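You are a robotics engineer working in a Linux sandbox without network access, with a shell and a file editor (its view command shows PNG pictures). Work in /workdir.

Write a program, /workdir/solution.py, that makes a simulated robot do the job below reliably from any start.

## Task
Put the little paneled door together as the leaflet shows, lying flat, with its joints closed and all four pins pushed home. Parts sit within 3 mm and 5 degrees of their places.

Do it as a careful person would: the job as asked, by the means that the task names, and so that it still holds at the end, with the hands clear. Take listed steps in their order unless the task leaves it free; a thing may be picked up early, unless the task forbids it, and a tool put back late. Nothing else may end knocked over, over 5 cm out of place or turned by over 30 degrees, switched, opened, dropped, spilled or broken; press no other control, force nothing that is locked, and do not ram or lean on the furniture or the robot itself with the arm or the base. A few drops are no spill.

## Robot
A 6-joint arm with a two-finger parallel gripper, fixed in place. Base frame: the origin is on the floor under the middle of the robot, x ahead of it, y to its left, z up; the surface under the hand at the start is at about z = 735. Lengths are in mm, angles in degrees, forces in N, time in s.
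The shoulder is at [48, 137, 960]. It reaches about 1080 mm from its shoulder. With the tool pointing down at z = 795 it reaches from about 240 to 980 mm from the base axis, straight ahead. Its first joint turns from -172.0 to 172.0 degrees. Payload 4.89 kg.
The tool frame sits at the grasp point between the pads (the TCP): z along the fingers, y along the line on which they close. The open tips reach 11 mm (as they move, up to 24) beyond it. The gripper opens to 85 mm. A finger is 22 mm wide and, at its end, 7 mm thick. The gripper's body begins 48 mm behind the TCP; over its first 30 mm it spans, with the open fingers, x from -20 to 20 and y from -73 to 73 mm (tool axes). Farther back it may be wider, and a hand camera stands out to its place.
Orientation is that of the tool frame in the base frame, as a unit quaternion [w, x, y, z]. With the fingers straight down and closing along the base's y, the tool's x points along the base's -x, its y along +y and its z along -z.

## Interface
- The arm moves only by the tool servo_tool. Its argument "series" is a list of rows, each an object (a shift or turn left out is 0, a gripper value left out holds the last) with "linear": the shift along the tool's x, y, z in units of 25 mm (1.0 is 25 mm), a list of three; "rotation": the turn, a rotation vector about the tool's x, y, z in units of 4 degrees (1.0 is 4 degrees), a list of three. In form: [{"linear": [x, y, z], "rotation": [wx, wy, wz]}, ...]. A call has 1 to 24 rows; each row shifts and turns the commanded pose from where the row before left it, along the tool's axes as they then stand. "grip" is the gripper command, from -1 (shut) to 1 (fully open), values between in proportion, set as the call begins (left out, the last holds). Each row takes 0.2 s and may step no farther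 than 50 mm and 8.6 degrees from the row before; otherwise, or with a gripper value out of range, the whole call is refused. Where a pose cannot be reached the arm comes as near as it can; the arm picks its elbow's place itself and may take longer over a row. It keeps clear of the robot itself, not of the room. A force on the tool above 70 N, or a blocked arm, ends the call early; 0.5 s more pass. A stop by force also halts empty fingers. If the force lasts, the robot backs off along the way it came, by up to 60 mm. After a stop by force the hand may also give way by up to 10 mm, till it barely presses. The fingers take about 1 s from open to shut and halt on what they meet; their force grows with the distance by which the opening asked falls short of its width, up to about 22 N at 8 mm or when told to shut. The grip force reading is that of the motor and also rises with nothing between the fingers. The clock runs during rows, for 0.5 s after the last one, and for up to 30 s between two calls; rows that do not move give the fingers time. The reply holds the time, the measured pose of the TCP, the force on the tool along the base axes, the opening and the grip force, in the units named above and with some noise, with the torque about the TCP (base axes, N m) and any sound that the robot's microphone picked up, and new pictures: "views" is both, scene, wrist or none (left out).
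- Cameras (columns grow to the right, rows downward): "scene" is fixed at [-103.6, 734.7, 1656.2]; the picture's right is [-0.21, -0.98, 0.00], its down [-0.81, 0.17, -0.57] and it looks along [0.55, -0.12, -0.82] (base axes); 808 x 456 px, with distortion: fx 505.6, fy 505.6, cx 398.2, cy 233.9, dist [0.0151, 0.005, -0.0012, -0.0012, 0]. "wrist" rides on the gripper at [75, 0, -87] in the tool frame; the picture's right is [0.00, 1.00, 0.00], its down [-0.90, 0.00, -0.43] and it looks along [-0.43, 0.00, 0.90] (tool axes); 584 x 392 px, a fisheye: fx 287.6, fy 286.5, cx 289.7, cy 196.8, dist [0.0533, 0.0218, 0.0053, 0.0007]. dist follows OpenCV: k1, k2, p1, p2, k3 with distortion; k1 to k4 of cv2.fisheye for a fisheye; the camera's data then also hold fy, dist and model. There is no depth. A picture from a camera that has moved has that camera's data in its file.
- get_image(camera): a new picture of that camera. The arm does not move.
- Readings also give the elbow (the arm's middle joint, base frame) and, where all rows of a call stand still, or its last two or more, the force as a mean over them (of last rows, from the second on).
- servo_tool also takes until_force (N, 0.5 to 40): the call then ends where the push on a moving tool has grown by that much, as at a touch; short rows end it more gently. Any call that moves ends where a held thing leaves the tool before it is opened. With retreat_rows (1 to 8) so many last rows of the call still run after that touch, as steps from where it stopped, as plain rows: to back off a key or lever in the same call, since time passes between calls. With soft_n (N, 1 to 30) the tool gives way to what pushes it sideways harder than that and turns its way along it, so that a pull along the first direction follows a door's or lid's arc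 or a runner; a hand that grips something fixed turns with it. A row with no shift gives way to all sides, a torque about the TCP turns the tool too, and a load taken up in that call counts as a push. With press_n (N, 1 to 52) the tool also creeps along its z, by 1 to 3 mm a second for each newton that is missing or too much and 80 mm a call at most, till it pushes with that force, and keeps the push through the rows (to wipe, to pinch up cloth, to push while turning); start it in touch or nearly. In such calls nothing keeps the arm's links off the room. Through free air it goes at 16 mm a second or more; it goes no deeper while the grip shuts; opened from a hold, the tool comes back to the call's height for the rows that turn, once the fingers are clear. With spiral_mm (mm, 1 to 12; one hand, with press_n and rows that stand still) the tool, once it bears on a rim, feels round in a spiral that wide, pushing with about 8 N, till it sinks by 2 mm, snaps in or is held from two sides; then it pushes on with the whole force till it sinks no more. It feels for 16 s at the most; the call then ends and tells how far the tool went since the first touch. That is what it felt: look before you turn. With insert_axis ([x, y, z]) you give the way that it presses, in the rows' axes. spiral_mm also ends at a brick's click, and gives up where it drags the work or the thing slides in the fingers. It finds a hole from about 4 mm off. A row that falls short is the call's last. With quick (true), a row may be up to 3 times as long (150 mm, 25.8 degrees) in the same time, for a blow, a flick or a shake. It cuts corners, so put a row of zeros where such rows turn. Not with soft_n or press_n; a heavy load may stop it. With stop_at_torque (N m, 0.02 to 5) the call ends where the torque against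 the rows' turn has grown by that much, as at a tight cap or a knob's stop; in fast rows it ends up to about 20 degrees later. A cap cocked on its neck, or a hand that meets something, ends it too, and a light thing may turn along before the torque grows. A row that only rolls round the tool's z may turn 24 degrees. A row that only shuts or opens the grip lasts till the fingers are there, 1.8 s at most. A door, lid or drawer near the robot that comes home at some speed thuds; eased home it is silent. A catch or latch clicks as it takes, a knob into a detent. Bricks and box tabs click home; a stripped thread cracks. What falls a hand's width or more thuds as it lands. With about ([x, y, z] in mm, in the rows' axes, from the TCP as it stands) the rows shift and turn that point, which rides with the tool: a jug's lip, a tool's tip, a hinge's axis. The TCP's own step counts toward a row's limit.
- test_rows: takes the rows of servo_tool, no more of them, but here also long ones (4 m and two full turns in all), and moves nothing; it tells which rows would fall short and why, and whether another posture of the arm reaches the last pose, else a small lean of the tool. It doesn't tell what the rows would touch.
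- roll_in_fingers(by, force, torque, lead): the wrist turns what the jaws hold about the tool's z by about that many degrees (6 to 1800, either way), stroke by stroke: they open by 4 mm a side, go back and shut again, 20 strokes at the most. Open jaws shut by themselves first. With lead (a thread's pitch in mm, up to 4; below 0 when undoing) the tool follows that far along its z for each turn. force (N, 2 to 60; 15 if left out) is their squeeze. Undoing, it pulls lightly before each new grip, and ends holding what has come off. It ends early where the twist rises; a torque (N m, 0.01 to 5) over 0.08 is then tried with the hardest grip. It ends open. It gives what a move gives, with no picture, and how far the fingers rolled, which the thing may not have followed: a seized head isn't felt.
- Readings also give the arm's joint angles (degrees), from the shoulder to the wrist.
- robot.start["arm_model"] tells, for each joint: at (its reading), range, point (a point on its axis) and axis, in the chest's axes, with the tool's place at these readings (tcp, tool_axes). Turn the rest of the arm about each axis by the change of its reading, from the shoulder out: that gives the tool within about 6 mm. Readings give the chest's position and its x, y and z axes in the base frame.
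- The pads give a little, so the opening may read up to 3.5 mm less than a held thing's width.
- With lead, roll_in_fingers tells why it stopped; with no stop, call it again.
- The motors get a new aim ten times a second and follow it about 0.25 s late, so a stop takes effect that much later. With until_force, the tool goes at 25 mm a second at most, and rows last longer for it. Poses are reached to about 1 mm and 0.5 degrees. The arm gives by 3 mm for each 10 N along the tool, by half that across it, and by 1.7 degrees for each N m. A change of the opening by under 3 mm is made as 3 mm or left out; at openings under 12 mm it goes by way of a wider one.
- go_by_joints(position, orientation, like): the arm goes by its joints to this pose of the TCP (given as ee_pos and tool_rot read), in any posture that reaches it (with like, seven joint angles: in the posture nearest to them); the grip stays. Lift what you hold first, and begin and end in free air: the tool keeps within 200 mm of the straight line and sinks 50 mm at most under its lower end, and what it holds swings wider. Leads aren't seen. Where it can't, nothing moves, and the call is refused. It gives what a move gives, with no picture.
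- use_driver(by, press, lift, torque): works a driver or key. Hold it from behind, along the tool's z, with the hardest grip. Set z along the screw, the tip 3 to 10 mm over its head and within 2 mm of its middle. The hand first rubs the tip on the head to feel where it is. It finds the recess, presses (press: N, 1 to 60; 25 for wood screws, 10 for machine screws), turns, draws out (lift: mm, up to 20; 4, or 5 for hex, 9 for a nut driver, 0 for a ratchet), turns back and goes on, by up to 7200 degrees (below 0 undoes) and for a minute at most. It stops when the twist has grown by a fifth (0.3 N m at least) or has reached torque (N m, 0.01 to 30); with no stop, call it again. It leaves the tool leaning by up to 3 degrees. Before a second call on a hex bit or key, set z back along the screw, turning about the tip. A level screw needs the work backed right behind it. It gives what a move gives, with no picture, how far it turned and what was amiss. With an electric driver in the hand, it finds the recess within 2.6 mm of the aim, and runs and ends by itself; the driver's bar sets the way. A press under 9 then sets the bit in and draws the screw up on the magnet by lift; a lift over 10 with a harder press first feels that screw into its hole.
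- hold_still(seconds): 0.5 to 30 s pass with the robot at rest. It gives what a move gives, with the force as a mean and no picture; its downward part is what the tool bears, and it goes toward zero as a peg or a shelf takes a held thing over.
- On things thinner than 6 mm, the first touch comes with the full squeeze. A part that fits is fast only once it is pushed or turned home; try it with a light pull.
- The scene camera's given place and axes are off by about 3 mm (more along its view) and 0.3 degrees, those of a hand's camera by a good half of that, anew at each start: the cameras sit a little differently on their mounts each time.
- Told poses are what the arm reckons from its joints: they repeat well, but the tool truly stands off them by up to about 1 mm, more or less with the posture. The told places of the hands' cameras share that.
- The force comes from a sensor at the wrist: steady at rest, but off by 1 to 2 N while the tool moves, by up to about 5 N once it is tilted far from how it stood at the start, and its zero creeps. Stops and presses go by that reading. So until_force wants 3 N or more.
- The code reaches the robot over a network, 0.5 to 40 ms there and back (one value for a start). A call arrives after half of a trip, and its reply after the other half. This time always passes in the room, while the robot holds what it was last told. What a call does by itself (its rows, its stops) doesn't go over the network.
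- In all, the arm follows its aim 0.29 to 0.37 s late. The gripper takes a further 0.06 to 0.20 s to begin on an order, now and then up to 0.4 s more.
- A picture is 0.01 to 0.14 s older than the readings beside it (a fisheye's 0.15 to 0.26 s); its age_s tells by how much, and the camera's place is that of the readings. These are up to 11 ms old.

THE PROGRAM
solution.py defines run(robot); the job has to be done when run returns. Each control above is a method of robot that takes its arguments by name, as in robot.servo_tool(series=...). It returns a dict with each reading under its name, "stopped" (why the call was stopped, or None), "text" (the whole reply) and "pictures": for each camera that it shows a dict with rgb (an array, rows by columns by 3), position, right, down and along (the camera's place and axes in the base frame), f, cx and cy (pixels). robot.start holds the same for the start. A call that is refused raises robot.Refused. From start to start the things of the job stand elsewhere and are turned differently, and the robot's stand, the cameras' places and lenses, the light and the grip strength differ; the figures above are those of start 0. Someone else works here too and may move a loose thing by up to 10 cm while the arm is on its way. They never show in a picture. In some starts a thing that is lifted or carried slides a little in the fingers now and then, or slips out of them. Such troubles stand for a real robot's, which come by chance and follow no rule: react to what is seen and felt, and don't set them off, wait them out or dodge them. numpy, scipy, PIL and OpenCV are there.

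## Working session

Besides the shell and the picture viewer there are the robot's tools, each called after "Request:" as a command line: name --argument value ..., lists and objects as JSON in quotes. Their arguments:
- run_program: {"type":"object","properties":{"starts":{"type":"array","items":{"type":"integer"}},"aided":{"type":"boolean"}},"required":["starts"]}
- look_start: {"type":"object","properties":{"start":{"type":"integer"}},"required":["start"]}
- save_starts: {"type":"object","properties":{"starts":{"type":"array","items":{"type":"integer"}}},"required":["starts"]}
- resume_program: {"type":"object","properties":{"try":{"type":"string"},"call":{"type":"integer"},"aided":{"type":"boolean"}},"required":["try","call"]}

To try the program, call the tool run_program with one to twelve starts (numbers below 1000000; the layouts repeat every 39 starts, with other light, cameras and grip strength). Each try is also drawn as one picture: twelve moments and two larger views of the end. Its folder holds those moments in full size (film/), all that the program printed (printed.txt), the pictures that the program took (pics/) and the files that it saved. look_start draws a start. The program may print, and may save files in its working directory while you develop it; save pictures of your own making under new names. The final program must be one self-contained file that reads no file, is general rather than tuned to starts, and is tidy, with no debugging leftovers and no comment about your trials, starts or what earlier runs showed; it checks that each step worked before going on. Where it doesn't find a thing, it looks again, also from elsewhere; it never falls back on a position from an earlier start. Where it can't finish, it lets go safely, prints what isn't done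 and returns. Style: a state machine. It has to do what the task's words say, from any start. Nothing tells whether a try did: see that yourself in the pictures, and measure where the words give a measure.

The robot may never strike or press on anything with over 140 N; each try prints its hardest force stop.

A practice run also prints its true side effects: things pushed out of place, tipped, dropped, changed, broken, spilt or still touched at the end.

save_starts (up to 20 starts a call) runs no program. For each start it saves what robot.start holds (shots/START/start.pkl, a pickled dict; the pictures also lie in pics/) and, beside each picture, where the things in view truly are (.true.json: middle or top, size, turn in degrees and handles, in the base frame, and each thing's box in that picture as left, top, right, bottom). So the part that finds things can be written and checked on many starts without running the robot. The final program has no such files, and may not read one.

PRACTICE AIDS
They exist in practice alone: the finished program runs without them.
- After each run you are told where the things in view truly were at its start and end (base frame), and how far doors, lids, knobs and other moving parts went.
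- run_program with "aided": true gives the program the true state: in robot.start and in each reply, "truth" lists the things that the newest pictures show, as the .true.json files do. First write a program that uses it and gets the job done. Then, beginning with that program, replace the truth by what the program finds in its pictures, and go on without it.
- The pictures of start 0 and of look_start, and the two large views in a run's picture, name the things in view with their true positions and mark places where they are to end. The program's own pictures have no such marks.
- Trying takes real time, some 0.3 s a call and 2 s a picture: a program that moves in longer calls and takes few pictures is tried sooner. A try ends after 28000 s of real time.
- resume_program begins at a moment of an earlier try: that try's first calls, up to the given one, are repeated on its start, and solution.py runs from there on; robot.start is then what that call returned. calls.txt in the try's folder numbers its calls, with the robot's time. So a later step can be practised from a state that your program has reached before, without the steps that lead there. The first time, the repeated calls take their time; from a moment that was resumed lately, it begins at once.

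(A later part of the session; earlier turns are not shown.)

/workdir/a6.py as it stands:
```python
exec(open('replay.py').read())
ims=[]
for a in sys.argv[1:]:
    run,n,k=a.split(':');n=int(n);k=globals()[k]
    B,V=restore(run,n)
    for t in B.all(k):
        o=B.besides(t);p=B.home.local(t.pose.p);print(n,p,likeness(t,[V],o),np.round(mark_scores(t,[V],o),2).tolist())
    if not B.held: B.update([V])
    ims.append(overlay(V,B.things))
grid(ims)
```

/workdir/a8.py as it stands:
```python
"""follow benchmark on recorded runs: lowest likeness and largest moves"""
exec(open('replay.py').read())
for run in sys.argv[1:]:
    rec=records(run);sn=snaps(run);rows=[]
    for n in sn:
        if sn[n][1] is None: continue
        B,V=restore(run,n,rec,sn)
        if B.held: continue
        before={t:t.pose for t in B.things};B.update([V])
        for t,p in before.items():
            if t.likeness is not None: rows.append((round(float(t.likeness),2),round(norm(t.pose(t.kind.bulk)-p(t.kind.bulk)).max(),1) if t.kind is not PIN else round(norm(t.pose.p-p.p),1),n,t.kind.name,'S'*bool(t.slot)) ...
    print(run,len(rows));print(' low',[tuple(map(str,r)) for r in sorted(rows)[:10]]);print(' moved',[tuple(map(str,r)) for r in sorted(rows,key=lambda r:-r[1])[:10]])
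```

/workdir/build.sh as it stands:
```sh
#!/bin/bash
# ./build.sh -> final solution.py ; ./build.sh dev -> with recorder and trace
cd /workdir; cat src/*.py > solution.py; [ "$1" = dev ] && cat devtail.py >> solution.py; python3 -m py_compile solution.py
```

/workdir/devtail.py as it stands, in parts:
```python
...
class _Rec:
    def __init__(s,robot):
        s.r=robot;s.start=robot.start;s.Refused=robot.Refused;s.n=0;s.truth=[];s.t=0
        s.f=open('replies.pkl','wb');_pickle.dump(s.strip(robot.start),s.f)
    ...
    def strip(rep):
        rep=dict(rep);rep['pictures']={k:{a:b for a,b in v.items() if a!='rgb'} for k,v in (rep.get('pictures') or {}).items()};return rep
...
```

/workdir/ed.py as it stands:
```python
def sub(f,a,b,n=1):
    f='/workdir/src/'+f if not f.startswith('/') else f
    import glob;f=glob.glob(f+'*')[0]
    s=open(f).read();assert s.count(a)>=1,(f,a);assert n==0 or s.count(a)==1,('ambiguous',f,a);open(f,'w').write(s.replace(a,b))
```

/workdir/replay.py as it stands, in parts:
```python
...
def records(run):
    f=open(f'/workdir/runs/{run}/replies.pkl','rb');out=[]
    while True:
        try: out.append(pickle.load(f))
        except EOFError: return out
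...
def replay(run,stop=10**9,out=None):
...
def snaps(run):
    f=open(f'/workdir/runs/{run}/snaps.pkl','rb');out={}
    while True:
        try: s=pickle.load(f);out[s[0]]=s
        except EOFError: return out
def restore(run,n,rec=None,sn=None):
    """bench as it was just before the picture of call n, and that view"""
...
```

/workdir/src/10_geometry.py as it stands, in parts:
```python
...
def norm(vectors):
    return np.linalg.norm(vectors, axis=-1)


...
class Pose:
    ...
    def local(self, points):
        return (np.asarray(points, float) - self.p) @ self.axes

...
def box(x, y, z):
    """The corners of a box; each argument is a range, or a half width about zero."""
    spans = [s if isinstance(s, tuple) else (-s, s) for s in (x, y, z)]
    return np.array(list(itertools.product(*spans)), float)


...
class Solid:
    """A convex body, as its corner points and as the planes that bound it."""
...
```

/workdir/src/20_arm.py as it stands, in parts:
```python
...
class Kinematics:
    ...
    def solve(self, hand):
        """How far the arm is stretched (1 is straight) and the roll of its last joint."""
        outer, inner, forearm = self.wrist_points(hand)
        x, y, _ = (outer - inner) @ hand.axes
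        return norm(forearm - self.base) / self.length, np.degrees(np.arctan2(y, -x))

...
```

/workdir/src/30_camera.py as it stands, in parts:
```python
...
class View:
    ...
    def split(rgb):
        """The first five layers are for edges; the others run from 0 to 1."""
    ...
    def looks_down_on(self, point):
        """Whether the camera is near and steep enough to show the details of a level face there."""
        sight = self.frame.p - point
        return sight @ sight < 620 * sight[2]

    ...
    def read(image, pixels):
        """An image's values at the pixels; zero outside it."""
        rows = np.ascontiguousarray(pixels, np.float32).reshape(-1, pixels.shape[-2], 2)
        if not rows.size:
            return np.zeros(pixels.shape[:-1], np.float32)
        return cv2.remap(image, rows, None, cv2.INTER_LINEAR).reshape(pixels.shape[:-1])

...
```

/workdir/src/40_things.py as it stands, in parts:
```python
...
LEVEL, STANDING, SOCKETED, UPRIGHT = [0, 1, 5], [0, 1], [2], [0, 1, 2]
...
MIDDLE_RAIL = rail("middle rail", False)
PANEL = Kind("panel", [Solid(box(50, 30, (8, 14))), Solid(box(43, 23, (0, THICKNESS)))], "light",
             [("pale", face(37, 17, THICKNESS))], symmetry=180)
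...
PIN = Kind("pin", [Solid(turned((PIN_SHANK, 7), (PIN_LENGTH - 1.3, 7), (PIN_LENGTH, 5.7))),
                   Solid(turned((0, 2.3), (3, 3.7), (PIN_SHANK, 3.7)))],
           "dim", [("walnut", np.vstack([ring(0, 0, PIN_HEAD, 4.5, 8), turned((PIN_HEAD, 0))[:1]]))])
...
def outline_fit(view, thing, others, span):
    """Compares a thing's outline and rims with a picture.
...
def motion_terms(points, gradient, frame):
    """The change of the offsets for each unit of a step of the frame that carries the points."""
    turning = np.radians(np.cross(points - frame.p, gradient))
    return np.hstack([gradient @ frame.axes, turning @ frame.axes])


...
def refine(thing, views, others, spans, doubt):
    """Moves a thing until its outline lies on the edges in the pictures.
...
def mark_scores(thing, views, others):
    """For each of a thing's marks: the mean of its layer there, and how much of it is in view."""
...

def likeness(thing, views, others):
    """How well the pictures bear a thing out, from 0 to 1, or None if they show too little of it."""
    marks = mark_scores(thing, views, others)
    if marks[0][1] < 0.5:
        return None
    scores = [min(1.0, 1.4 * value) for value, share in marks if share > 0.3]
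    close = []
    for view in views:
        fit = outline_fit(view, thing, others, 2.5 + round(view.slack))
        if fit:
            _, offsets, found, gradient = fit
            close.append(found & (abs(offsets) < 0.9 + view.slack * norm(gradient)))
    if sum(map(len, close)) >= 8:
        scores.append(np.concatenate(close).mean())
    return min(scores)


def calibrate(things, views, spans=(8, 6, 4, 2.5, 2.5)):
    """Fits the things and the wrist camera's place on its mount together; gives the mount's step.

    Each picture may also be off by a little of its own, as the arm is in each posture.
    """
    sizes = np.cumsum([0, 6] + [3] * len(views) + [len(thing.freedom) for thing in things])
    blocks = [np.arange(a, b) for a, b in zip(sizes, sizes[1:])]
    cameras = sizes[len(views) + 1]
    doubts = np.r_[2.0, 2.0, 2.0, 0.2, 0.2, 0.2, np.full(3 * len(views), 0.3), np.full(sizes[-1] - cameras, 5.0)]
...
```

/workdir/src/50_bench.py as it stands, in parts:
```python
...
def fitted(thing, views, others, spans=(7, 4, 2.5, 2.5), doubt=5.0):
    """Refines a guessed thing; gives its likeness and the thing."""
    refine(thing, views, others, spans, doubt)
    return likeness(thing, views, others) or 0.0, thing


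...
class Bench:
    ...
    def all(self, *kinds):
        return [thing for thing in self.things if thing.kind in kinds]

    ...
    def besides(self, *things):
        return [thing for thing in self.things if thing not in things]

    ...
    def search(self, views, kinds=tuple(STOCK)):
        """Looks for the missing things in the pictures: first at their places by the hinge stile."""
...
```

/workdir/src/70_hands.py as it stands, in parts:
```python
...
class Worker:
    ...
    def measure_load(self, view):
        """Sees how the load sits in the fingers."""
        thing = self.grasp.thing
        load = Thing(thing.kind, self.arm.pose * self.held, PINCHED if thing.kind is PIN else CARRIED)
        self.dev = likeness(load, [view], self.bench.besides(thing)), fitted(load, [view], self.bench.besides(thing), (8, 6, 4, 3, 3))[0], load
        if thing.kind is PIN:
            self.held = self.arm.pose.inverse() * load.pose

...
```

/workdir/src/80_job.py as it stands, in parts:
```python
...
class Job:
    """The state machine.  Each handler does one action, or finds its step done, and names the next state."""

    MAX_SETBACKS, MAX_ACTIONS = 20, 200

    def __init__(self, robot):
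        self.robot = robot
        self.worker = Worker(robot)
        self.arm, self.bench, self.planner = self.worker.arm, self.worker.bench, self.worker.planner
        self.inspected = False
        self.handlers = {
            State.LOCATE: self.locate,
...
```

View /workdir/v/a.png

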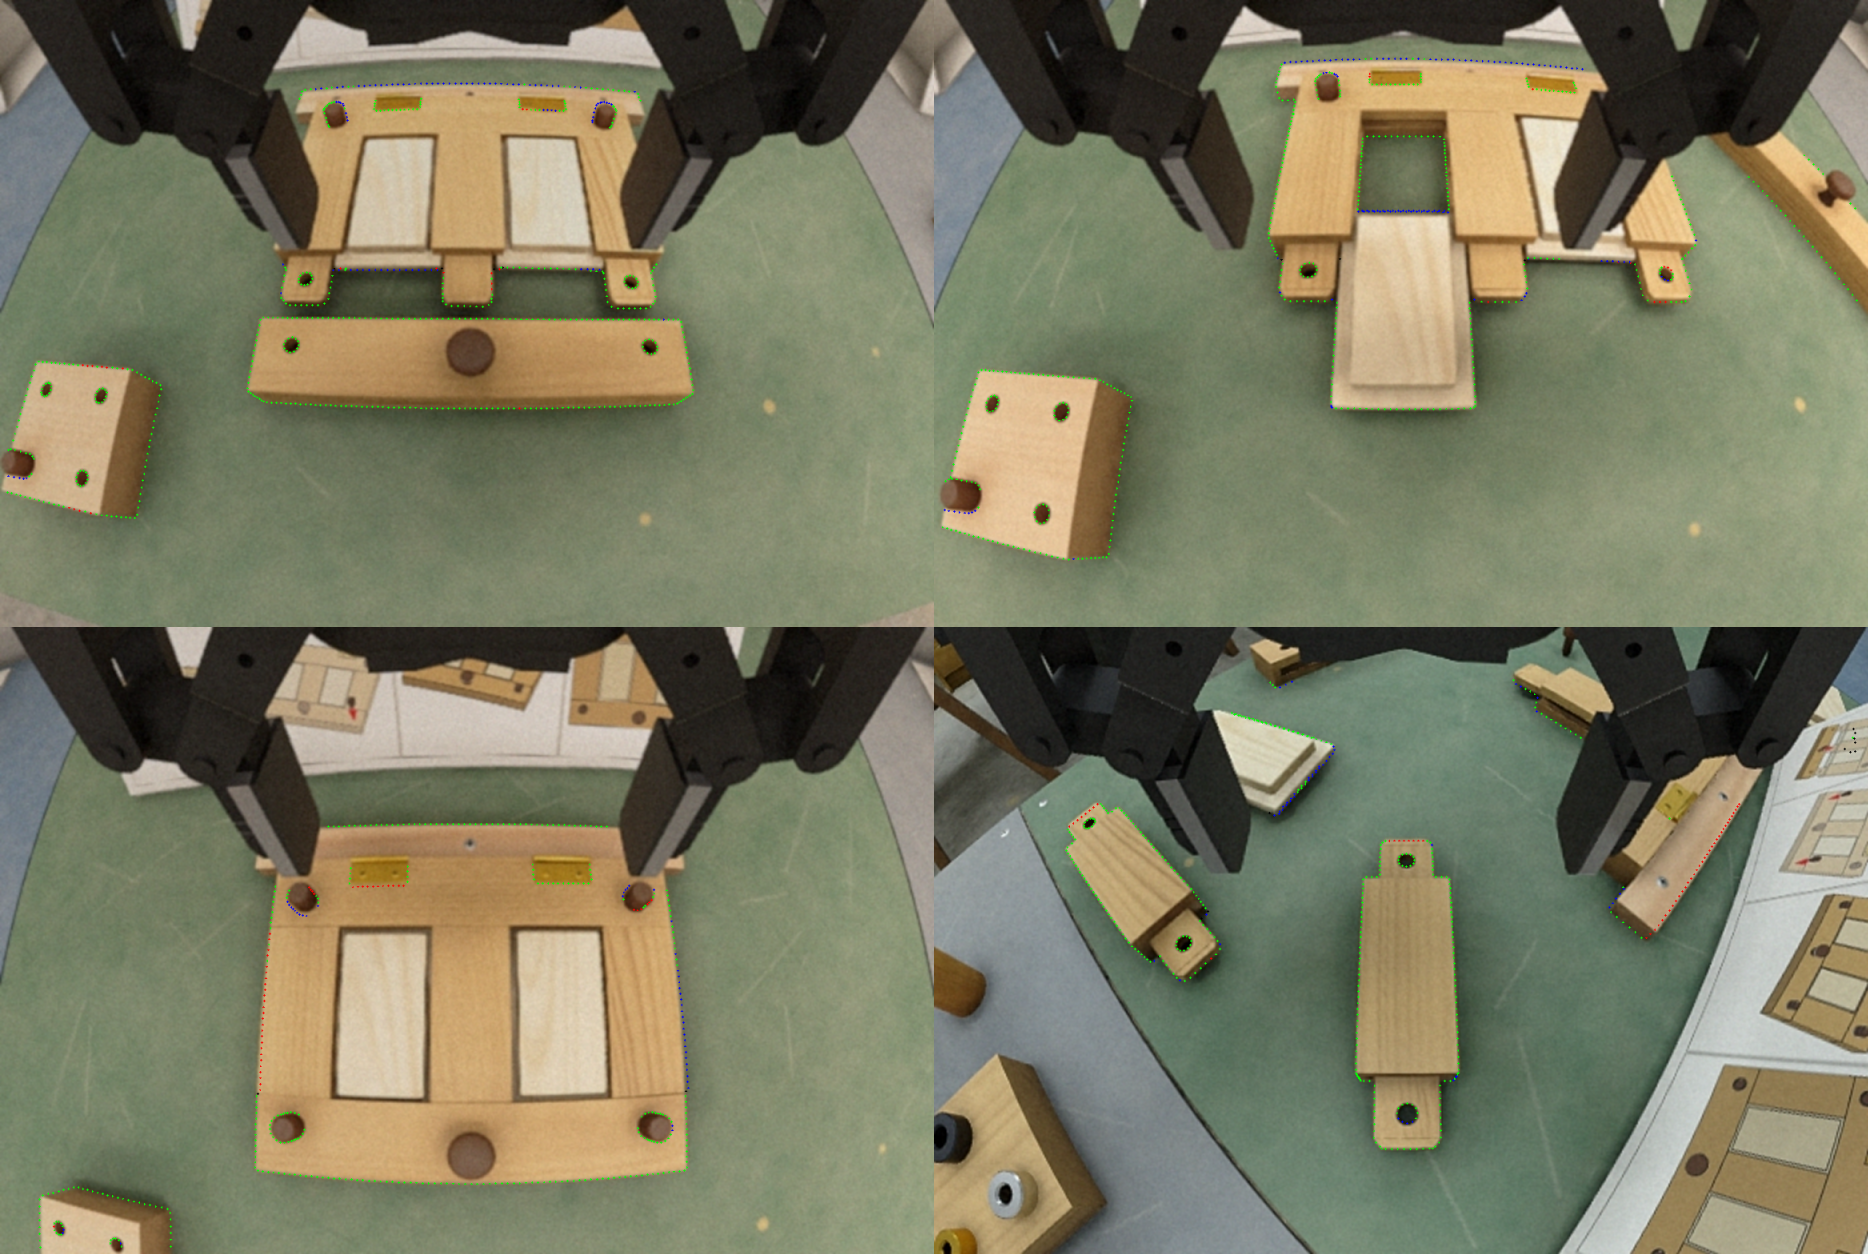

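```bash
cd /workdir && export OMP_NUM_THREADS=1 OPENBLAS_NUM_THREADS=1; cat > a9.py <<'E'
exec(open('replay.py').read())
# linear fit of the tongue's dimensions: unknowns = dims + pixel bloom + pose per (run, panel, place)
rows=[];groups={}
for run in ('013_start1','013_start11'):
    rec=records(run);sn=snaps(run)
    for n in sn:
        if sn[n][1] is None: continue
        B,V=restore(run,n,rec,sn)
        for t in B.all(PANEL):
            if t.slot or t is B.held or not V.looks_down_on(t.middle): continue
            key=(run,)+tuple(np.round(B.home.local(t.pose.p)[:2]/25))
            if key not in groups: groups[key]=(len(groups),t.pose)
            g,t.pose=groups[key];f=outline_fit(V,t,B.besides(t),4)
            if not f or len(f[0])<20: continue
            P,o,ok,G=f;L=t.pose.local(P);Gl=G@t.pose.axes;tong=(L[:,2]>7)&(L[:,2]<15)&ok
            D=np.c_[Gl[:,0]*np.sign(L[:,0])*(abs(L[:,0])>49.9),Gl[:,1]*np.sign(L[:,1])*(abs(L[:,1])>29.9),Gl[:,2]*(L[:,2]>13.9),Gl[:,2]*(L[:,2]<8.1),np.ones(len(o))]
            rows.append((g,D[tong],motion_terms(P,G,t.pose)[tong][:,LEVEL],o[tong]))
A=np.vstack([np.c_[D,np.kron(np.eye(len(groups))[g],M)] for g,D,M,o in rows]);b=np.concatenate([r[3] for r in rows]);w=np.ones(len(b))
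for i in range(6):
    x=np.linalg.solve((A.T*w)@A+1e-3*np.eye(A.shape[1]),(A.T*w)@b);r=b-A@x;w=1/(1+(r/.7)**2)**2
print(len(b),x[:5],np.median(abs(r)),np.median(abs(b)))
E
python3 a9.py
```

```text
4512 [-0.49 -0.26 -1.09  0.88  0.37] 0.17922452386513074 0.5832369849085808
```

```bash
cd /workdir && python3 - <<'E'
exec(open('ed.py').read())
sub('40','Solid(box(50, 30, (8, 14)))','Solid(box(49.8, 30, (8.8, 13.2)))')
s=open('src/40_things.py').read()
a=s.index('def likeness(');b=s.index('def calibrate(')
s=s[:a]+'''def outline_score(thing, views, others):
    """The share of a thing's outline that lies on edges; a few stray points count for little."""
    close = [np.ones(10)]
    for view in views:
        fit = outline_fit(view, thing, others, 2.5 + round(view.slack))
        if fit:
            _, offsets, found, gradient = fit
            close.append(found & (abs(offsets) < 0.9 + view.slack * norm(gradient)))
    return np.concatenate(close).mean()


def likeness(thing, views, others):
    """How well the pictures bear a thing out, from 0 to 1, or None if they show too little of it."""
    marks = mark_scores(thing, views, others)
    if marks[0][1] < 0.5:
        return None
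    return min([outline_score(thing, views, others)] + [1.4 * value for value, share in marks if share > 0.3])


'''+s[b:]
open('src/40_things.py','w').write(s)
sub('70','''        self.dev = likeness(load, [view], self.bench.besides(thing)), fitted(load, [view], self.bench.besides(thing), (8, 6, 4, 3, 3))[0], load
''','''        l0 = outline_score(load, [view], self.bench.besides(thing))
        refine(load, [view], self.bench.besides(thing), (8, 6, 4, 3, 3), 1.5 if thing.kind is PIN else 5.0)
        self.dev = l0, outline_score(load, [view], self.bench.besides(thing)), load
''')
sub('80','MAX_SETBACKS, MAX_ACTIONS = 20, 200','MAX_SETBACKS, MAX_ACTIONS = 20, 400')
E
./build.sh dev
cat > tr.sh <<'E'
#!/bin/bash
# brief of a trace: actions, setbacks, odd loads
for r in "$@"; do echo "== $r"; python3 - $r <<'P'
import sys,re
out=[]
for l in open(f'/workdir/runs/{sys.argv[1]}/trace.txt'):
    n=l.split()[0];b=l[10:].strip()
    m=re.match(r'(CARRY|SLIDE|PUSH|PLUG|PRESS|EXAMINE) (\w{3})',b)
    if m:
        lean=re.search(r'lean(-?\d+)',b);out.append(m[1][:2].lower()+':'+m[2]+(f'/{lean[1]}' if lean and lean[1]!='0' else ''))
    elif b.startswith(('GONE','SETBACK','END')): out.append(f'\n[{n} {b[:170].replace("<run_path>.","")}]\n')
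    elif b.startswith('load'):
        v=[float(x) for x in re.findall(r'-?\d+\.\d*',b.split('true')[0])]
        if v[1]<.7 or max(map(abs,v[2:5]))>2.8 or max(map(abs,v[5:8]))>4: out.append(f'\n[{n} {b[:150]}]\n')
    elif b.startswith('move STOP'):
        v=[float(x) for x in re.findall(r'-?\d+\.\d*',b.split('miss')[1])]
        if max(map(abs,v[:3]))>7.5: out.append(f'[{n} stop {v[:3]}]')
print(' '.join(out).replace('\n \n','\n'))
P
done
E
chmod +x tr.sh; ./tr.sh 013_start1
```

```text
== 013_start1
ca:end sl:end pl:pin ca:mid sl:mid ca:end sl:end pl:pin pr:pin pl:pin/8 pr:pin ca:kno ca:pan 
[173 load L0.52>0.51 step [-0.  -0.1 -2.3] [0.2 0.9 0.1] true [(-1.0, 0, array([-0. , -1.1]))]]
 sl:pan pu:pan ca:pan 
[205 load L0.46>0.42 step [ 1.3  0.1 -3.2] [-0.5  0.9  0. ] true [(-1.0, 1, array([ 1.4, -0.6]))]]
 sl:pan pu:pan ca:kno sl:kno pl:pin 
[267 GONE pin(90.4,-7.2,z2.0,t0) L0.12 err[-1.6,-3.6,z0.0] SET]
[267 SETBACK Setback: the pin is not where it was @ ['fit_pins', 'bring', 'plug', 'look']]
 pr:pin pr:pin pl:pin pr:pin 
[317 END cpu 46]
```

Request:
run_program --starts '[22,37,11,6,23]' --aided true

```text
start 22: the program crashed; ended at 0 s after 0 calls; force stops 0; side effects: none; picture: runs/014_start22/film.png
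truly, at the start (base frame, mm): knob stile middle [348.0, 554.0, 756.0], turned -18.0 degrees; drilled end rail middle [234.0, 752.0, 746.0], turned -179.0 degrees; drilled end rail middle [603.0, 446.0, 746.0], turned -96.0 degrees; double-grooved rail middle [391.0, 349.0, 746.0], turned 155.0 degrees; raised panel middle [239.0, 468.0, 746.0], turned 38.0 degrees; raised panel middle [478.0, 251.0, 746.0], turned 91.0 degrees; walnut pin middle [345.0, 697.0, 751.0], turned 31.0 degrees; walnut pin middle [291.0, 392.0, 751.0], turned 156.0 degrees; walnut pin middle [456.0, 712.0, 749.0], turned 138.0 degrees; walnut pin middle [414.0, 757.0, 751.0], turned 12.0 degrees; pin holder middle [162.0, 639.0, 750.0], turned -51.0 degrees; hinge stile middle [472.0, 611.0, 746.0], turned -51.0 degrees
truly, at the end (base frame, mm): knob stile middle [348.0, 554.0, 756.0], turned -18.0 degrees; drilled end rail middle [234.0, 752.0, 746.0], turned -179.0 degrees; drilled end rail middle [603.0, 446.0, 746.0], turned -96.0 degrees; double-grooved rail middle [391.0, 349.0, 746.0], turned 155.0 degrees; raised panel middle [239.0, 468.0, 746.0], turned 38.0 degrees; raised panel middle [478.0, 251.0, 746.0], turned 91.0 degrees; walnut pin middle [345.0, 697.0, 751.0], turned 31.0 degrees; walnut pin middle [291.0, 392.0, 751.0], turned 156.0 degrees; walnut pin middle [456.0, 712.0, 749.0], turned 138.0 degrees; walnut pin middle [414.0, 757.0, 751.0], turned 12.0 degrees; pin holder middle [162.0, 639.0, 750.0], turned -51.0 degrees; hinge stile middle [472.0, 611.0, 746.0], turned -51.0 degrees
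Traceback (most recent call last):
  File "solution.py", line 1983, in run
    _trace(J,R,open('trace.txt','w'));t0=_time.process_time()
    ~~~~~~^^^^^^^^^^^^^^^^^^^^^^^^^^^
  File "solution.py", line 1969, in _trace
    snaps=open(getattr(R,'snapfile','snaps.pkl'),'wb')
TypeError: expected str, bytes or os.PathLike object, not function

start 37: the program crashed; ended at 0 s after 0 calls; force stops 0; side effects: none; picture: runs/014_start37/film.png
truly, at the start (base frame, mm): knob stile middle [396.0, 444.0, 756.0], turned -48.0 degrees; drilled end rail middle [444.0, 566.0, 746.0], turned 26.0 degrees; drilled end rail middle [730.0, 356.0, 746.0], turned -56.0 degrees; double-grooved rail middle [587.0, 430.0, 746.0], turned -113.0 degrees; raised panel middle [458.0, 722.0, 746.0], turned -156.0 degrees; raised panel middle [561.0, 255.0, 746.0], turned -137.0 degrees; walnut pin middle [240.0, 480.0, 742.0], turned -155.0 degrees; walnut pin middle [139.0, 664.0, 751.0], turned -118.0 degrees; walnut pin middle [288.0, 701.0, 751.0], turned 118.0 degrees; walnut pin middle [491.0, 317.0, 751.0], turned 124.0 degrees; pin holder middle [254.0, 600.0, 750.0], turned -56.0 degrees; hinge stile middle [578.0, 576.0, 746.0], turned -51.0 degrees
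truly, at the end (base frame, mm): knob stile middle [396.0, 444.0, 756.0], turned -48.0 degrees; drilled end rail middle [444.0, 566.0, 746.0], turned 26.0 degrees; drilled end rail middle [730.0, 356.0, 746.0], turned -56.0 degrees; double-grooved rail middle [587.0, 430.0, 746.0], turned -113.0 degrees; raised panel middle [458.0, 722.0, 746.0], turned -156.0 degrees; raised panel middle [561.0, 255.0, 746.0], turned -137.0 degrees; walnut pin middle [240.0, 480.0, 742.0], turned -155.0 degrees; walnut pin middle [139.0, 664.0, 751.0], turned -118.0 degrees; walnut pin middle [288.0, 701.0, 751.0], turned 118.0 degrees; walnut pin middle [491.0, 317.0, 751.0], turned 124.0 degrees; pin holder middle [254.0, 600.0, 750.0], turned -56.0 degrees; hinge stile middle [578.0, 576.0, 746.0], turned -51.0 degrees
Traceback (most recent call last):
  File "solution.py", line 1983, in run
    _trace(J,R,open('trace.txt','w'));t0=_time.process_time()
    ~~~~~~^^^^^^^^^^^^^^^^^^^^^^^^^^^
  File "solution.py", line 1969, in _trace
    snaps=open(getattr(R,'snapfile','snaps.pkl'),'wb')
TypeError: expected str, bytes or os.PathLike object, not function

start 11: the program crashed; ended at 0 s after 0 calls; force stops 0; side effects: none; picture: runs/014_start11/film.png
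truly, at the start (base frame, mm): knob stile middle [418.0, 423.0, 756.0], turned 120.0 degrees; drilled end rail middle [443.0, 659.0, 746.0], turned -45.0 degrees; drilled end rail middle [667.0, 268.0, 746.0], turned 131.0 degrees; double-grooved rail middle [538.0, 512.0, 746.0], turned 76.0 degrees; raised panel middle [518.0, 838.0, 746.0], turned 59.0 degrees; raised panel middle [582.0, 326.0, 746.0], turned -34.0 degrees; walnut pin middle [242.0, 743.0, 751.0], turned 51.0 degrees; walnut pin middle [460.0, 580.0, 751.0], turned 167.0 degrees; walnut pin middle [403.0, 695.0, 751.0], turned -118.0 degrees; walnut pin middle [391.0, 805.0, 751.0], turned -155.0 degrees; pin holder middle [303.0, 639.0, 750.0], turned -51.0 degrees
truly, at the end (base frame, mm): knob stile middle [418.0, 423.0, 756.0], turned 120.0 degrees; drilled end rail middle [443.0, 659.0, 746.0], turned -45.0 degrees; drilled end rail middle [667.0, 268.0, 746.0], turned 131.0 degrees; double-grooved rail middle [538.0, 512.0, 746.0], turned 76.0 degrees; raised panel middle [518.0, 838.0, 746.0], turned 59.0 degrees; raised panel middle [582.0, 326.0, 746.0], turned -34.0 degrees; walnut pin middle [242.0, 743.0, 751.0], turned 51.0 degrees; walnut pin middle [460.0, 580.0, 751.0], turned 167.0 degrees; walnut pin middle [403.0, 695.0, 751.0], turned -118.0 degrees; walnut pin middle [391.0, 805.0, 751.0], turned -155.0 degrees; pin holder middle [303.0, 639.0, 750.0], turned -51.0 degrees
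Traceback (most recent call last):
  File "solution.py", line 1983, in run
    _trace(J,R,open('trace.txt','w'));t0=_time.process_time()
    ~~~~~~^^^^^^^^^^^^^^^^^^^^^^^^^^^
  File "solution.py", line 1969, in _trace
    snaps=open(getattr(R,'snapfile','snaps.pkl'),'wb')
TypeError: expected str, bytes or os.PathLike object, not function

start 6: the program crashed; ended at 0 s after 0 calls; force stops 0; side effects: none; picture: runs/014_start6/film.png
truly, at the start (base frame, mm): knob stile middle [635.0, -185.0, 756.0], turned 120.0 degrees; drilled end rail middle [604.0, 125.0, 746.0], turned -32.0 degrees; drilled end rail middle [811.0, -324.0, 746.0], turned 168.0 degrees; double-grooved rail middle [953.0, -155.0, 746.0], turned 32.0 degrees; raised panel middle [694.0, 278.0, 746.0], turned -95.0 degrees; raised panel middle [763.0, -111.0, 746.0], turned 145.0 degrees; walnut pin middle [527.0, 261.0, 751.0], turned 86.0 degrees; walnut pin middle [427.0, 135.0, 751.0], turned 94.0 degrees; walnut pin middle [690.0, 106.0, 751.0], turned -130.0 degrees; walnut pin middle [609.0, -24.0, 751.0], turned -39.0 degrees; pin holder middle [480.0, 38.0, 750.0], turned -51.0 degrees; cherry sample middle [395.0, 290.0, 743.0], turned -54.0 degrees
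truly, at the end (base frame, mm): knob stile middle [635.0, -185.0, 756.0], turned 120.0 degrees; drilled end rail middle [604.0, 125.0, 746.0], turned -32.0 degrees; drilled end rail middle [811.0, -324.0, 746.0], turned 168.0 degrees; double-grooved rail middle [953.0, -155.0, 746.0], turned 32.0 degrees; raised panel middle [694.0, 278.0, 746.0], turned -95.0 degrees; raised panel middle [763.0, -111.0, 746.0], turned 145.0 degrees; walnut pin middle [527.0, 261.0, 751.0], turned 86.0 degrees; walnut pin middle [427.0, 135.0, 751.0], turned 94.0 degrees; walnut pin middle [690.0, 106.0, 751.0], turned -130.0 degrees; walnut pin middle [609.0, -24.0, 751.0], turned -39.0 degrees; pin holder middle [480.0, 38.0, 750.0], turned -51.0 degrees; cherry sample middle [395.0, 290.0, 743.0], turned -54.0 degrees
Traceback (most recent call last):
  File "solution.py", line 1983, in run
    _trace(J,R,open('trace.txt','w'));t0=_time.process_time()
    ~~~~~~^^^^^^^^^^^^^^^^^^^^^^^^^^^
  File "solution.py", line 1969, in _trace
    snaps=open(getattr(R,'snapfile','snaps.pkl'),'wb')
TypeError: expected str, bytes or os.PathLike object, not function

start 23: the program crashed; ended at 0 s after 0 calls; force stops 0; side effects: none; picture: runs/014_start23/film.png
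truly, at the start (base frame, mm): knob stile middle [416.0, 552.0, 756.0], turned -47.0 degrees; drilled end rail middle [582.0, 662.0, 746.0], turned 38.0 degrees; drilled end rail middle [803.0, 409.0, 746.0], turned 167.0 degrees; double-grooved rail middle [633.0, 472.0, 746.0], turned -43.0 degrees; raised panel middle [433.0, 840.0, 746.0], turned -144.0 degrees; raised panel middle [690.0, 265.0, 746.0], turned -169.0 degrees; walnut pin middle [549.0, 621.0, 751.0], turned 145.0 degrees; walnut pin middle [302.0, 809.0, 751.0], turned 102.0 degrees; walnut pin middle [471.0, 750.0, 751.0], turned -119.0 degrees; walnut pin middle [567.0, 801.0, 751.0], turned 42.0 degrees; pin holder middle [374.0, 710.0, 750.0], turned -51.0 degrees
truly, at the end (base frame, mm): knob stile middle [416.0, 552.0, 756.0], turned -47.0 degrees; drilled end rail middle [582.0, 662.0, 746.0], turned 38.0 degrees; drilled end rail middle [803.0, 409.0, 746.0], turned 167.0 degrees; double-grooved rail middle [633.0, 472.0, 746.0], turned -43.0 degrees; raised panel middle [433.0, 840.0, 746.0], turned -144.0 degrees; raised panel middle [690.0, 265.0, 746.0], turned -169.0 degrees; walnut pin middle [549.0, 621.0, 751.0], turned 145.0 degrees; walnut pin middle [302.0, 809.0, 751.0], turned 102.0 degrees; walnut pin middle [471.0, 750.0, 751.0], turned -119.0 degrees; walnut pin middle [567.0, 801.0, 751.0], turned 42.0 degrees; pin holder middle [374.0, 710.0, 750.0], turned -51.0 degrees
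Traceback (most recent call last):
  File "solution.py", line 1983, in run
    _trace(J,R,open('trace.txt','w'));t0=_time.process_time()
    ~~~~~~^^^^^^^^^^^^^^^^^^^^^^^^^^^
  File "solution.py", line 1969, in _trace
    snaps=open(getattr(R,'snapfile','snaps.pkl'),'wb')
TypeError: expected str, bytes or os.PathLike object, not function
```

```bash
cd /workdir && sed -i "s/s.truth=\[\];s.t=0$/s.truth=[];s.t=0;s.snapfile='snaps.pkl'/" devtail.py && grep -c snapfile devtail.py && cat > smoke.py <<'E'
import runpy,os,sys
G={};exec(open('/workdir/replay.py').read(),G)
os.makedirs('/tmp/smoke',exist_ok=True);os.chdir('/tmp/smoke')
R=G['Fake'](sys.argv[1] if len(sys.argv)>1 else '013_start11',int(sys.argv[2]) if len(sys.argv)>2 else 45)
try: runpy.run_path('/workdir/solution.py')['run'](R)
except G['End']: print('smoke ok up to call',R.n)
E
./build.sh dev; OMP_NUM_THREADS=1 python3 smoke.py 013_start11 100
```

```text
2
smoke ok up to call 100
```

Request:
run_program --starts '[22,37,11,6,23]' --aided true

```text
start 22: the program ran to its end; ended at 492 s after 234 calls; force stops 0; side effects: none; picture: runs/015_start22/film.png
truly, at the start (base frame, mm): knob stile middle [348.0, 554.0, 756.0], turned -18.0 degrees; drilled end rail middle [234.0, 752.0, 746.0], turned -179.0 degrees; drilled end rail middle [603.0, 446.0, 746.0], turned -96.0 degrees; double-grooved rail middle [391.0, 349.0, 746.0], turned 155.0 degrees; raised panel middle [239.0, 468.0, 746.0], turned 38.0 degrees; raised panel middle [478.0, 251.0, 746.0], turned 91.0 degrees; walnut pin middle [345.0, 697.0, 751.0], turned 31.0 degrees; walnut pin middle [291.0, 392.0, 751.0], turned 156.0 degrees; walnut pin middle [456.0, 712.0, 749.0], turned 138.0 degrees; walnut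 pin middle [414.0, 757.0, 751.0], turned 12.0 degrees; pin holder middle [162.0, 639.0, 750.0], turned -51.0 degrees; hinge stile middle [472.0, 611.0, 746.0], turned -51.0 degrees
truly, at the end (base frame, mm): knob stile middle [564.0, 367.0, 756.0], turned 8.0 degrees; drilled end rail middle [366.0, 641.0, 746.0], turned -51.0 degrees; drilled end rail middle [478.0, 500.0, 746.0], turned 128.0 degrees; double-grooved rail middle [422.0, 571.0, 746.0], turned 128.0 degrees; raised panel middle [239.0, 468.0, 746.0], turned 38.0 degrees; raised panel middle [478.0, 251.0, 746.0], turned 91.0 degrees; walnut pin middle [159.0, 609.0, 761.0], turned 39.0 degrees; walnut pin middle [291.0, 392.0, 751.0], turned 156.0 degrees; walnut pin middle [456.0, 712.0, 749.0], turned 138.0 degrees; walnut pin middle [414.0, 757.0, 751.0], turned 12.0 degrees; hinge stile middle [473.0, 611.0, 746.0], turned -52.0 degrees; leaflet middle [598.0, 763.0, 868.0], turned -49.0 degrees; pin holder middle [162.0, 639.0, 750.0], turned -52.0 degrees
truly, parts that move: brown mailer right inner wall turns from 90 (shut) to 0 (open) degrees: -0 at the start, -0 to -0 on the way, -0 at the end; brown mailer right wall top turns from 90 (shut) to 0 (open) degrees: -0 at the start, -0 to -0 on the way, -0 at the end; brown mailer right outer wall turns from 90 (shut) to 0 (open) degrees: -0 at the start, -0 to -0 on the way, -0 at the end
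While fitting the three rails: the pin holder is not where it was.
While pinning the hinge side: there is no way to move the pin.
While pinning the hinge side: there is no way to move the pin.
While pinning the hinge side: there is no way to move the pin.
While pinning the hinge side: there is no way to move the pin.
While pinning the hinge side: there is no way to move the pin.
Not done: panel, panel, knob stile, pin, pin, pin, pin

start 37: the program crashed; ended at 252 s after 123 calls; force stops 0; side effects: door panel1 is still touched; picture: runs/015_start37/film.png
truly, at the start (base frame, mm): knob stile middle [396.0, 444.0, 756.0], turned -48.0 degrees; drilled end rail middle [444.0, 566.0, 746.0], turned 26.0 degrees; drilled end rail middle [730.0, 356.0, 746.0], turned -56.0 degrees; double-grooved rail middle [587.0, 430.0, 746.0], turned -113.0 degrees; raised panel middle [458.0, 722.0, 746.0], turned -156.0 degrees; raised panel middle [561.0, 255.0, 746.0], turned -137.0 degrees; walnut pin middle [240.0, 480.0, 742.0], turned -155.0 degrees; walnut pin middle [139.0, 664.0, 751.0], turned -118.0 degrees; walnut pin middle [288.0, 701.0, 751.0], turned 118.0 degrees; walnut pin middle [491.0, 317.0, 751.0], turned 124.0 degrees; pin holder middle [254.0, 600.0, 750.0], turned -56.0 degrees; hinge stile middle [578.0, 576.0, 746.0], turned -51.0 degrees
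truly, at the end (base frame, mm): knob stile middle [396.0, 444.0, 756.0], turned -48.0 degrees; drilled end rail middle [358.0, 709.0, 746.0], turned 9.0 degrees; drilled end rail middle [584.0, 465.0, 746.0], turned 128.0 degrees; double-grooved rail middle [528.0, 536.0, 746.0], turned -51.0 degrees; raised panel middle [457.0, 722.0, 802.0], turned -156.0 degrees; raised panel middle [561.0, 255.0, 746.0], turned -137.0 degrees; walnut pin middle [240.0, 480.0, 742.0], turned -155.0 degrees; walnut pin middle [139.0, 664.0, 751.0], turned -118.0 degrees; walnut pin middle [288.0, 701.0, 751.0], turned 118.0 degrees; walnut pin middle [491.0, 317.0, 751.0], turned 124.0 degrees; hinge stile middle [579.0, 576.0, 746.0], turned -51.0 degrees; leaflet middle [702.0, 749.0, 868.0], turned -51.0 degrees; pin holder middle [254.0, 600.0, 750.0], turned -56.0 degrees; cherry sample middle [183.0, 855.0, 743.0], turned -55.0 degrees; oak sample middle [233.0, 953.0, 743.0], turned -46.0 degrees; brown mailer right inner wall middle [89.0, 904.0, 736.0], turned to -0.0 degrees (shut 90.0, open 0.0)
truly, parts that move: brown mailer right inner wall turns from 90 (shut) to 0 (open) degrees: -0 at the start, -0 to -0 on the way, -0 at the end; brown mailer right wall top turns from 90 (shut) to 0 (open) degrees: -0 at the start, -0 to -0 on the way, -0 at the end
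ine 1709, in run
    state = self.handlers[state]()
  File "solution.py", line 1697, in <lambda>
    State.RAILS: lambda: self.fit_parts(RAIL_SLOTS, State.HINGE_PINS),
                         ~~~~~~~~~~~~~~^^^^^^^^^^^^^^^^^^^^^^^^^^^^^^
  File "solution.py", line 1821, in fit_parts
    self.park(in_way[0])
    ~~~~~~~~~^^^^^^^^^^^
  File "solution.py", line 1883, in park
    self.bring(thing, self.planner.parking(thing), (), fixed, parking=True)
    ~~~~~~~~~~^^^^^^^^^^^^^^^^^^^^^^^^^^^^^^^^^^^^^^^^^^^^^^^^^^^^^^^^^^^^^
  File "solution.py", line 1873, in bring
    self.worker.carry(grasp)
    ~~~~~~~~~~~~~~~~~^^^^^^^
  File "solution.py", line 1946, in g
    r=f(*a,**k)
  File "solution.py", line 1539, in carry
    self.set_down(grasp.release)
    ~~~~~~~~~~~~~^^^^^^^^^^^^^^^
  File "solution.py", line 1528, in set_down
    self.travel(hand.shifted(CARRY_HEIGHT * UP))
    ~~~~~~~~~~~^^^^^^^^^^^^^^^^^^^^^^^^^^^^^^^^^
  File "solution.py", line 1454, in travel
    self.go(*self.planner.route(self.arm.aim, goal, self.arm.opening, thing, self.held(thing.kind.bulk)), pace=25)
             ~~~~~~~~~~~~~~~~~~^^^^^^^^^^^^^^^^^^^^^^^^^^^^^^^^^^^^^^^^^^^^^^^^^^^^^^^^^^^^^^^^^^^^^^^^^
  File "solution.py", line 1411, in route
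    return max(routes, key=lambda stops: min(gap(stops), ends - 0.5))
  File "solution.py", line 1411, in <lambda>
    return max(routes, key=lambda stops: min(gap(stops), ends - 0.5))
                                             ~~~^^^^^^^
  File "solution.py", line 1404, in gap
    return min(self.gaps(hands, opening, None, [carried], load).values())
               ~~~~~~~~~^^^^^^^^^^^^^^^^^^^^^^^^^^^^^^^^^^^^^^^
  File "solution.py", line 1242, in gaps
    gaps = {None: min(heights[radii > 0].min() - 8, self.bench.clutter_gap(points, radii))}
                                                    ~~~~~~~~~~~~~~~~~~~~~~^^^^^^^^^^^^^^^
  File "solution.py", line 1000, in clutter_gap
    return (np.maximum(View.read(self.clutter, cells) - 1, points[:, 2] - BENCH_HEIGHT - CLUTTER_HEIGHT) - radii).min()
                       ~~~~~~~~~^^^^^^^^^^^^^^^^^^^^^
  File "solution.py", line 476, in read
    return cv2.remap(image, rows, None, cv2.INTER_LINEAR).reshape(pixels.shape[:-1])
           ~~~~~~~~~^^^^^^^^^^^^^^^^^^^^^^^^^^^^^^^^^^^^^
cv2.error: OpenCV(4.12.0) /io/opencv/modules/imgproc/src/imgwarp.cpp:1713: error: (-215:Assertion failed) dst.cols < SHRT_MAX && dst.rows < SHRT_MAX && src.cols < SHRT_MAX && src.rows < SHRT_MAX in function 'remap'

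start 11: the program ran to its end; ended at 551 s after 318 calls; force stops 0; side effects: none; picture: runs/015_start11/film.png
truly, at the start (base frame, mm): knob stile middle [418.0, 423.0, 756.0], turned 120.0 degrees; drilled end rail middle [443.0, 659.0, 746.0], turned -45.0 degrees; drilled end rail middle [667.0, 268.0, 746.0], turned 131.0 degrees; double-grooved rail middle [538.0, 512.0, 746.0], turned 76.0 degrees; raised panel middle [518.0, 838.0, 746.0], turned 59.0 degrees; raised panel middle [582.0, 326.0, 746.0], turned -34.0 degrees; walnut pin middle [242.0, 743.0, 751.0], turned 51.0 degrees; walnut pin middle [460.0, 580.0, 751.0], turned 167.0 degrees; walnut pin middle [403.0, 695.0, 751.0], turned -118.0 degrees; walnut pin middle [391.0, 805.0, 751.0], turned -155.0 degrees; pin holder middle [303.0, 639.0, 750.0], turned -51.0 degrees
truly, at the end (base frame, mm): knob stile middle [513.0, 529.0, 756.0], turned 129.0 degrees; drilled end rail middle [620.0, 499.0, 746.0], turned 129.0 degrees; drilled end rail middle [508.0, 640.0, 746.0], turned -51.0 degrees; double-grooved rail middle [564.0, 570.0, 746.0], turned 129.0 degrees; raised panel middle [536.0, 604.0, 746.0], turned 129.0 degrees; raised panel middle [593.0, 534.0, 746.0], turned -52.0 degrees; walnut pin middle [573.0, 462.0, 753.0], turned 30.0 degrees; walnut pin middle [460.0, 602.0, 753.0], turned 167.0 degrees; walnut pin middle [667.0, 537.0, 753.0], turned -120.0 degrees; walnut pin middle [555.0, 677.0, 753.0], turned -176.0 degrees; hinge stile middle [615.0, 610.0, 746.0], turned -51.0 degrees; pin holder middle [304.0, 639.0, 750.0], turned -52.0 degrees; leaflet middle [784.0, 671.0, 868.0], turned -44.0 degrees
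truly, parts that move: brown mailer right inner wall turns from 90 (shut) to 0 (open) degrees: -0 at the start, -0 to -0 on the way, -0 at the end; brown mailer right wall top turns from 90 (shut) to 0 (open) degrees: -0 at the start, -0 to -0 on the way, -0 at the end; brown mailer right lid wing turns from 90 (shut) to 0 (open) degrees: 0 at the start, 0 to 0 on the way, 0 at the end; brown mailer right outer wall turns from 90 (shut) to 0 (open) degrees: -0 at the start, -0 to -0 on the way, -0 at the end
The door is put together.

start 6: the program ran to its end; ended at 702 s after 324 calls; force stops 0; side effects: none; picture: runs/015_start6/film.png
truly, at the start (base frame, mm): knob stile middle [635.0, -185.0, 756.0], turned 120.0 degrees; drilled end rail middle [604.0, 125.0, 746.0], turned -32.0 degrees; drilled end rail middle [811.0, -324.0, 746.0], turned 168.0 degrees; double-grooved rail middle [953.0, -155.0, 746.0], turned 32.0 degrees; raised panel middle [694.0, 278.0, 746.0], turned -95.0 degrees; raised panel middle [763.0, -111.0, 746.0], turned 145.0 degrees; walnut pin middle [527.0, 261.0, 751.0], turned 86.0 degrees; walnut pin middle [427.0, 135.0, 751.0], turned 94.0 degrees; walnut pin middle [690.0, 106.0, 751.0], turned -130.0 degrees; walnut pin middle [609.0, -24.0, 751.0], turned -39.0 degrees; pin holder middle [480.0, 38.0, 750.0], turned -51.0 degrees; cherry sample middle [395.0, 290.0, 743.0], turned -54.0 degrees
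truly, at the end (base frame, mm): knob stile middle [635.0, -185.0, 756.0], turned 120.0 degrees; drilled end rail middle [684.0, 40.0, 746.0], turned -52.0 degrees; drilled end rail middle [796.0, -100.0, 746.0], turned 127.0 degrees; double-grooved rail middle [738.0, -32.0, 746.0], turned 128.0 degrees; raised panel middle [694.0, 278.0, 746.0], turned -95.0 degrees; raised panel middle [870.0, -187.0, 746.0], turned 38.0 degrees; walnut pin middle [527.0, 261.0, 751.0], turned 86.0 degrees; walnut pin middle [427.0, 135.0, 751.0], turned 94.0 degrees; walnut pin middle [449.0, 42.0, 761.0], turned -138.0 degrees; walnut pin middle [488.0, -35.0, 741.0], turned 137.0 degrees; pin holder middle [480.0, 38.0, 750.0], turned -52.0 degrees; cherry sample middle [395.0, 290.0, 743.0], turned -54.0 degrees; brown mailer right inner wall middle [301.0, 338.0, 736.0], turned to -0.0 degrees (shut 90.0, open 0.0); hinge stile middle [791.0, 10.0, 746.0], turned -51.0 degrees; oak sample middle [445.0, 387.0, 743.0], turned -45.0 degrees; brown mailer right wall top middle [283.0, 361.0, 736.0], turned to -0.0 degrees (shut 90.0, open 0.0)
truly, parts that move: brown mailer right inner wall turns from 90 (shut) to 0 (open) degrees: -0 at the start, -0 to -0 on the way, -0 at the end; brown mailer right wall top turns from 90 (shut) to 0 (open) degrees: -0 at the start, -0 to -0 on the way, -0 at the end; brown mailer right outer wall turns from 90 (shut) to 0 (open) degrees: -0 at the start, -0 to -0 on the way, -0 at the end; brown mailer right lid wing turns from 90 (shut) to 0 (open) degrees: 0 at the start, 0 to 0 on the way, 0 at the end
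While pinning the hinge side: the pin does not go into its hole.
While pinning the hinge side: the pin is not where it was.
While pinning the hinge side: the pin is not where it was.
While pinning the hinge side: the pin is not where it was.
While pinning the hinge side: the pin is not where it was.
While pinning the hinge side: the pin is not where it was.
Not done: panel, panel, knob stile, pin, pin, pin, pin

start 23: the program ran to its end; ended at 471 s after 282 calls; force stops 0; side effects: none; picture: runs/015_start23/film.png
truly, at the start (base frame, mm): knob stile middle [416.0, 552.0, 756.0], turned -47.0 degrees; drilled end rail middle [582.0, 662.0, 746.0], turned 38.0 degrees; drilled end rail middle [803.0, 409.0, 746.0], turned 167.0 degrees; double-grooved rail middle [633.0, 472.0, 746.0], turned -43.0 degrees; raised panel middle [433.0, 840.0, 746.0], turned -144.0 degrees; raised panel middle [690.0, 265.0, 746.0], turned -169.0 degrees; walnut pin middle [549.0, 621.0, 751.0], turned 145.0 degrees; walnut pin middle [302.0, 809.0, 751.0], turned 102.0 degrees; walnut pin middle [471.0, 750.0, 751.0], turned -119.0 degrees; walnut pin middle [567.0, 801.0, 751.0], turned 42.0 degrees; pin holder middle [374.0, 710.0, 750.0], turned -51.0 degrees
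truly, at the end (base frame, mm): knob stile middle [585.0, 599.0, 756.0], turned 129.0 degrees; drilled end rail middle [579.0, 710.0, 746.0], turned -51.0 degrees; drilled end rail middle [691.0, 569.0, 746.0], turned 129.0 degrees; double-grooved rail middle [635.0, 640.0, 746.0], turned -51.0 degrees; raised panel middle [608.0, 676.0, 746.0], turned 129.0 degrees; raised panel middle [664.0, 605.0, 746.0], turned 129.0 degrees; walnut pin middle [533.0, 673.0, 753.0], turned 149.0 degrees; walnut pin middle [645.0, 532.0, 753.0], turned 80.0 degrees; walnut pin middle [626.0, 748.0, 753.0], turned -126.0 degrees; walnut pin middle [738.0, 607.0, 753.0], turned 35.0 degrees; hinge stile middle [686.0, 681.0, 746.0], turned -51.0 degrees; pin holder middle [374.0, 710.0, 750.0], turned -51.0 degrees; leaflet middle [794.0, 816.0, 868.0], turned -49.0 degrees
truly, parts that move: brown mailer right inner wall turns from 90 (shut) to 0 (open) degrees: -0 at the start, -0 to -0 on the way, -0 at the end; brown mailer right wall top turns from 90 (shut) to 0 (open) degrees: -0 at the start, -0 to -0 on the way, -0 at the end; brown mailer right front ear turns from 90 (shut) to 0 (open) degrees: -0 at the start, -0 to -0 on the way, -0 at the end; brown mailer right back ear turns from 90 (shut) to 0 (open) degrees: 0 at the start, 0 to 0 on the way, 0 at the end; brown mailer right lid wing turns from 90 (shut) to 0 (open) degrees: 0 at the start, 0 to 0 on the way, 0 at the end; brown mailer right outer wall turns from 90 (shut) to 0 (open) degrees: -0 at the start, -0 to -0 on the way, -0 at the end
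The door is put together.
```

```bash
cd /workdir; ./tr.sh 015_start{22,37,11,6,23}
```

```text
== 015_start22
ex:pin ca:kno ca:mid 
[54 GONE pin holder(-214.6,-225.4,0.0d) L0.17 err[-0.8,-0.3,-0.6d]]
[54 SETBACK Setback: the pin holder is not where it was @ ['fit_parts', 'bring', 'carry', 'look']]
 ex:pin sl:mid ca:end sl:end pl:pin ca:end sl:end 
[150 SETBACK Setback: there is no way to move the pin @ ['fit_pins', 'bring', 'park', 'bring']]
 ex:pin 
[171 SETBACK Setback: there is no way to move the pin @ ['fit_pins', 'bring', 'park', 'bring']]
 ex:pin 
[192 SETBACK Setback: there is no way to move the pin @ ['fit_pins', 'bring', 'park', 'bring']]
 ex:pin 
[213 SETBACK Setback: there is no way to move the pin @ ['fit_pins', 'bring', 'park', 'bring']]
 ex:pin 
[234 SETBACK Setback: there is no way to move the pin @ ['fit_pins', 'bring', 'park', 'bring']]
[234 END cpu 52]

== 015_start37
ex:pin ca:end ca:mid 
[44 SETBACK Setback: the middle rail is not in the fingers @ ['bring', 'carry', 'take', 'check_hold']]
 ex:pin ca:mid sl:mid ca:end 
[101 load L0.34>0.91 step [-1.3  0.6 -4.8] [ 0.2 -1.3 -0.1] true [(-6.0, 1, array([-1.6,  1. ]))]]
 [102 stop [0.1, 0.2, 7.6]] sl:end ca:pan
== 015_start11
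ca:mid sl:mid ca:end ca:end sl:end pl:pin ca:end sl:end pl:pin pr:pin pl:pin pr:pin ca:kno ca:pan sl:pan pu:pan/8 pu:pan/24 ca:pan sl:pan pu:pan/8 ca:kno sl:kno pl:pin pr:pin pl:pin pr:pin 
[318 END cpu 42]

== 015_start6
ca:pan ca:end sl:end ca:mid/8 sl:mid pl:pin pl:pin ca:end sl:end pl:pin [144 stop [-0.2, -0.3, 11.7]] [149 stop [-0.3, 0.0, 15.2]] [154 stop [-0.2, -0.6, 13.9]] [157 stop [-0.3, -0.0, 14.1]] [160 stop [-0.1, -0.4, 14.1]] [164 stop [0.3, 0.4, 18.5]] [169 stop [-0.3, -0.1, 13.3]] [174 stop [0.2, 0.2, 16.3]] 
[174 SETBACK Setback: the pin does not go into its hole @ ['<lambda>', 'fit_pins', 'bring', 'plug']]
 [177 stop [0.4, 0.4, 15.5]] ex:pin pl:pin 
[202 GONE pin(-376.0,-178.4,z0.0,t0) L0.00 err[-53.2,30.2,z0.0]]
[202 SETBACK Setback: the pin is not where it was @ ['bring', 'plug', 'take', 'look']]
 ex:pin pl:pin 
[225 GONE pin(-374.0,-181.4,z0.0,t0) L0.00 err[-51.2,27.1,z0.0]]
[225 SETBACK Setback: the pin is not where it was @ ['bring', 'plug', 'take', 'look']]
 ex:pin pu:end pl:pin 
[256 GONE pin(-379.6,-176.4,z0.0,t0) L0.00 err[-56.7,32.2,z0.0]]
[256 SETBACK Setback: the pin is not where it was @ ['bring', 'plug', 'take', 'look']]
 ex:pin ex:pin pl:pin 
[301 GONE pin(-373.7,-181.0,z0.0,t0) L0.00 err[-50.9,27.5,z0.0]]
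[301 SETBACK Setback: the pin is not where it was @ ['bring', 'plug', 'take', 'look']]
 ex:pin pl:pin 
[324 GONE pin(-371.9,-181.6,z0.0,t0) L0.00 err[-49.1,26.9,z0.0]]
[324 SETBACK Setback: the pin is not where it was @ ['bring', 'plug', 'take', 'look']]
[324 END cpu 125]

== 015_start23
pl:pin ca:end sl:end ca:mid sl:mid ca:end sl:end pl:pin/16 pr:pin pl:pin/16 pr:pin ca:pan/8 sl:pan pu:pan/8 ca:pan sl:pan pu:pan/8 ca:kno 
[219 load L0.51>1.00 step [-1.1 -3.7 -0.7] [-0.4 -0.2  0.2] true [(-1.0, 0, array([-0.2, -2.4]))]]
 sl:kno pl:pin pr:pin pl:pin pr:pin 
[282 END cpu 36]
```

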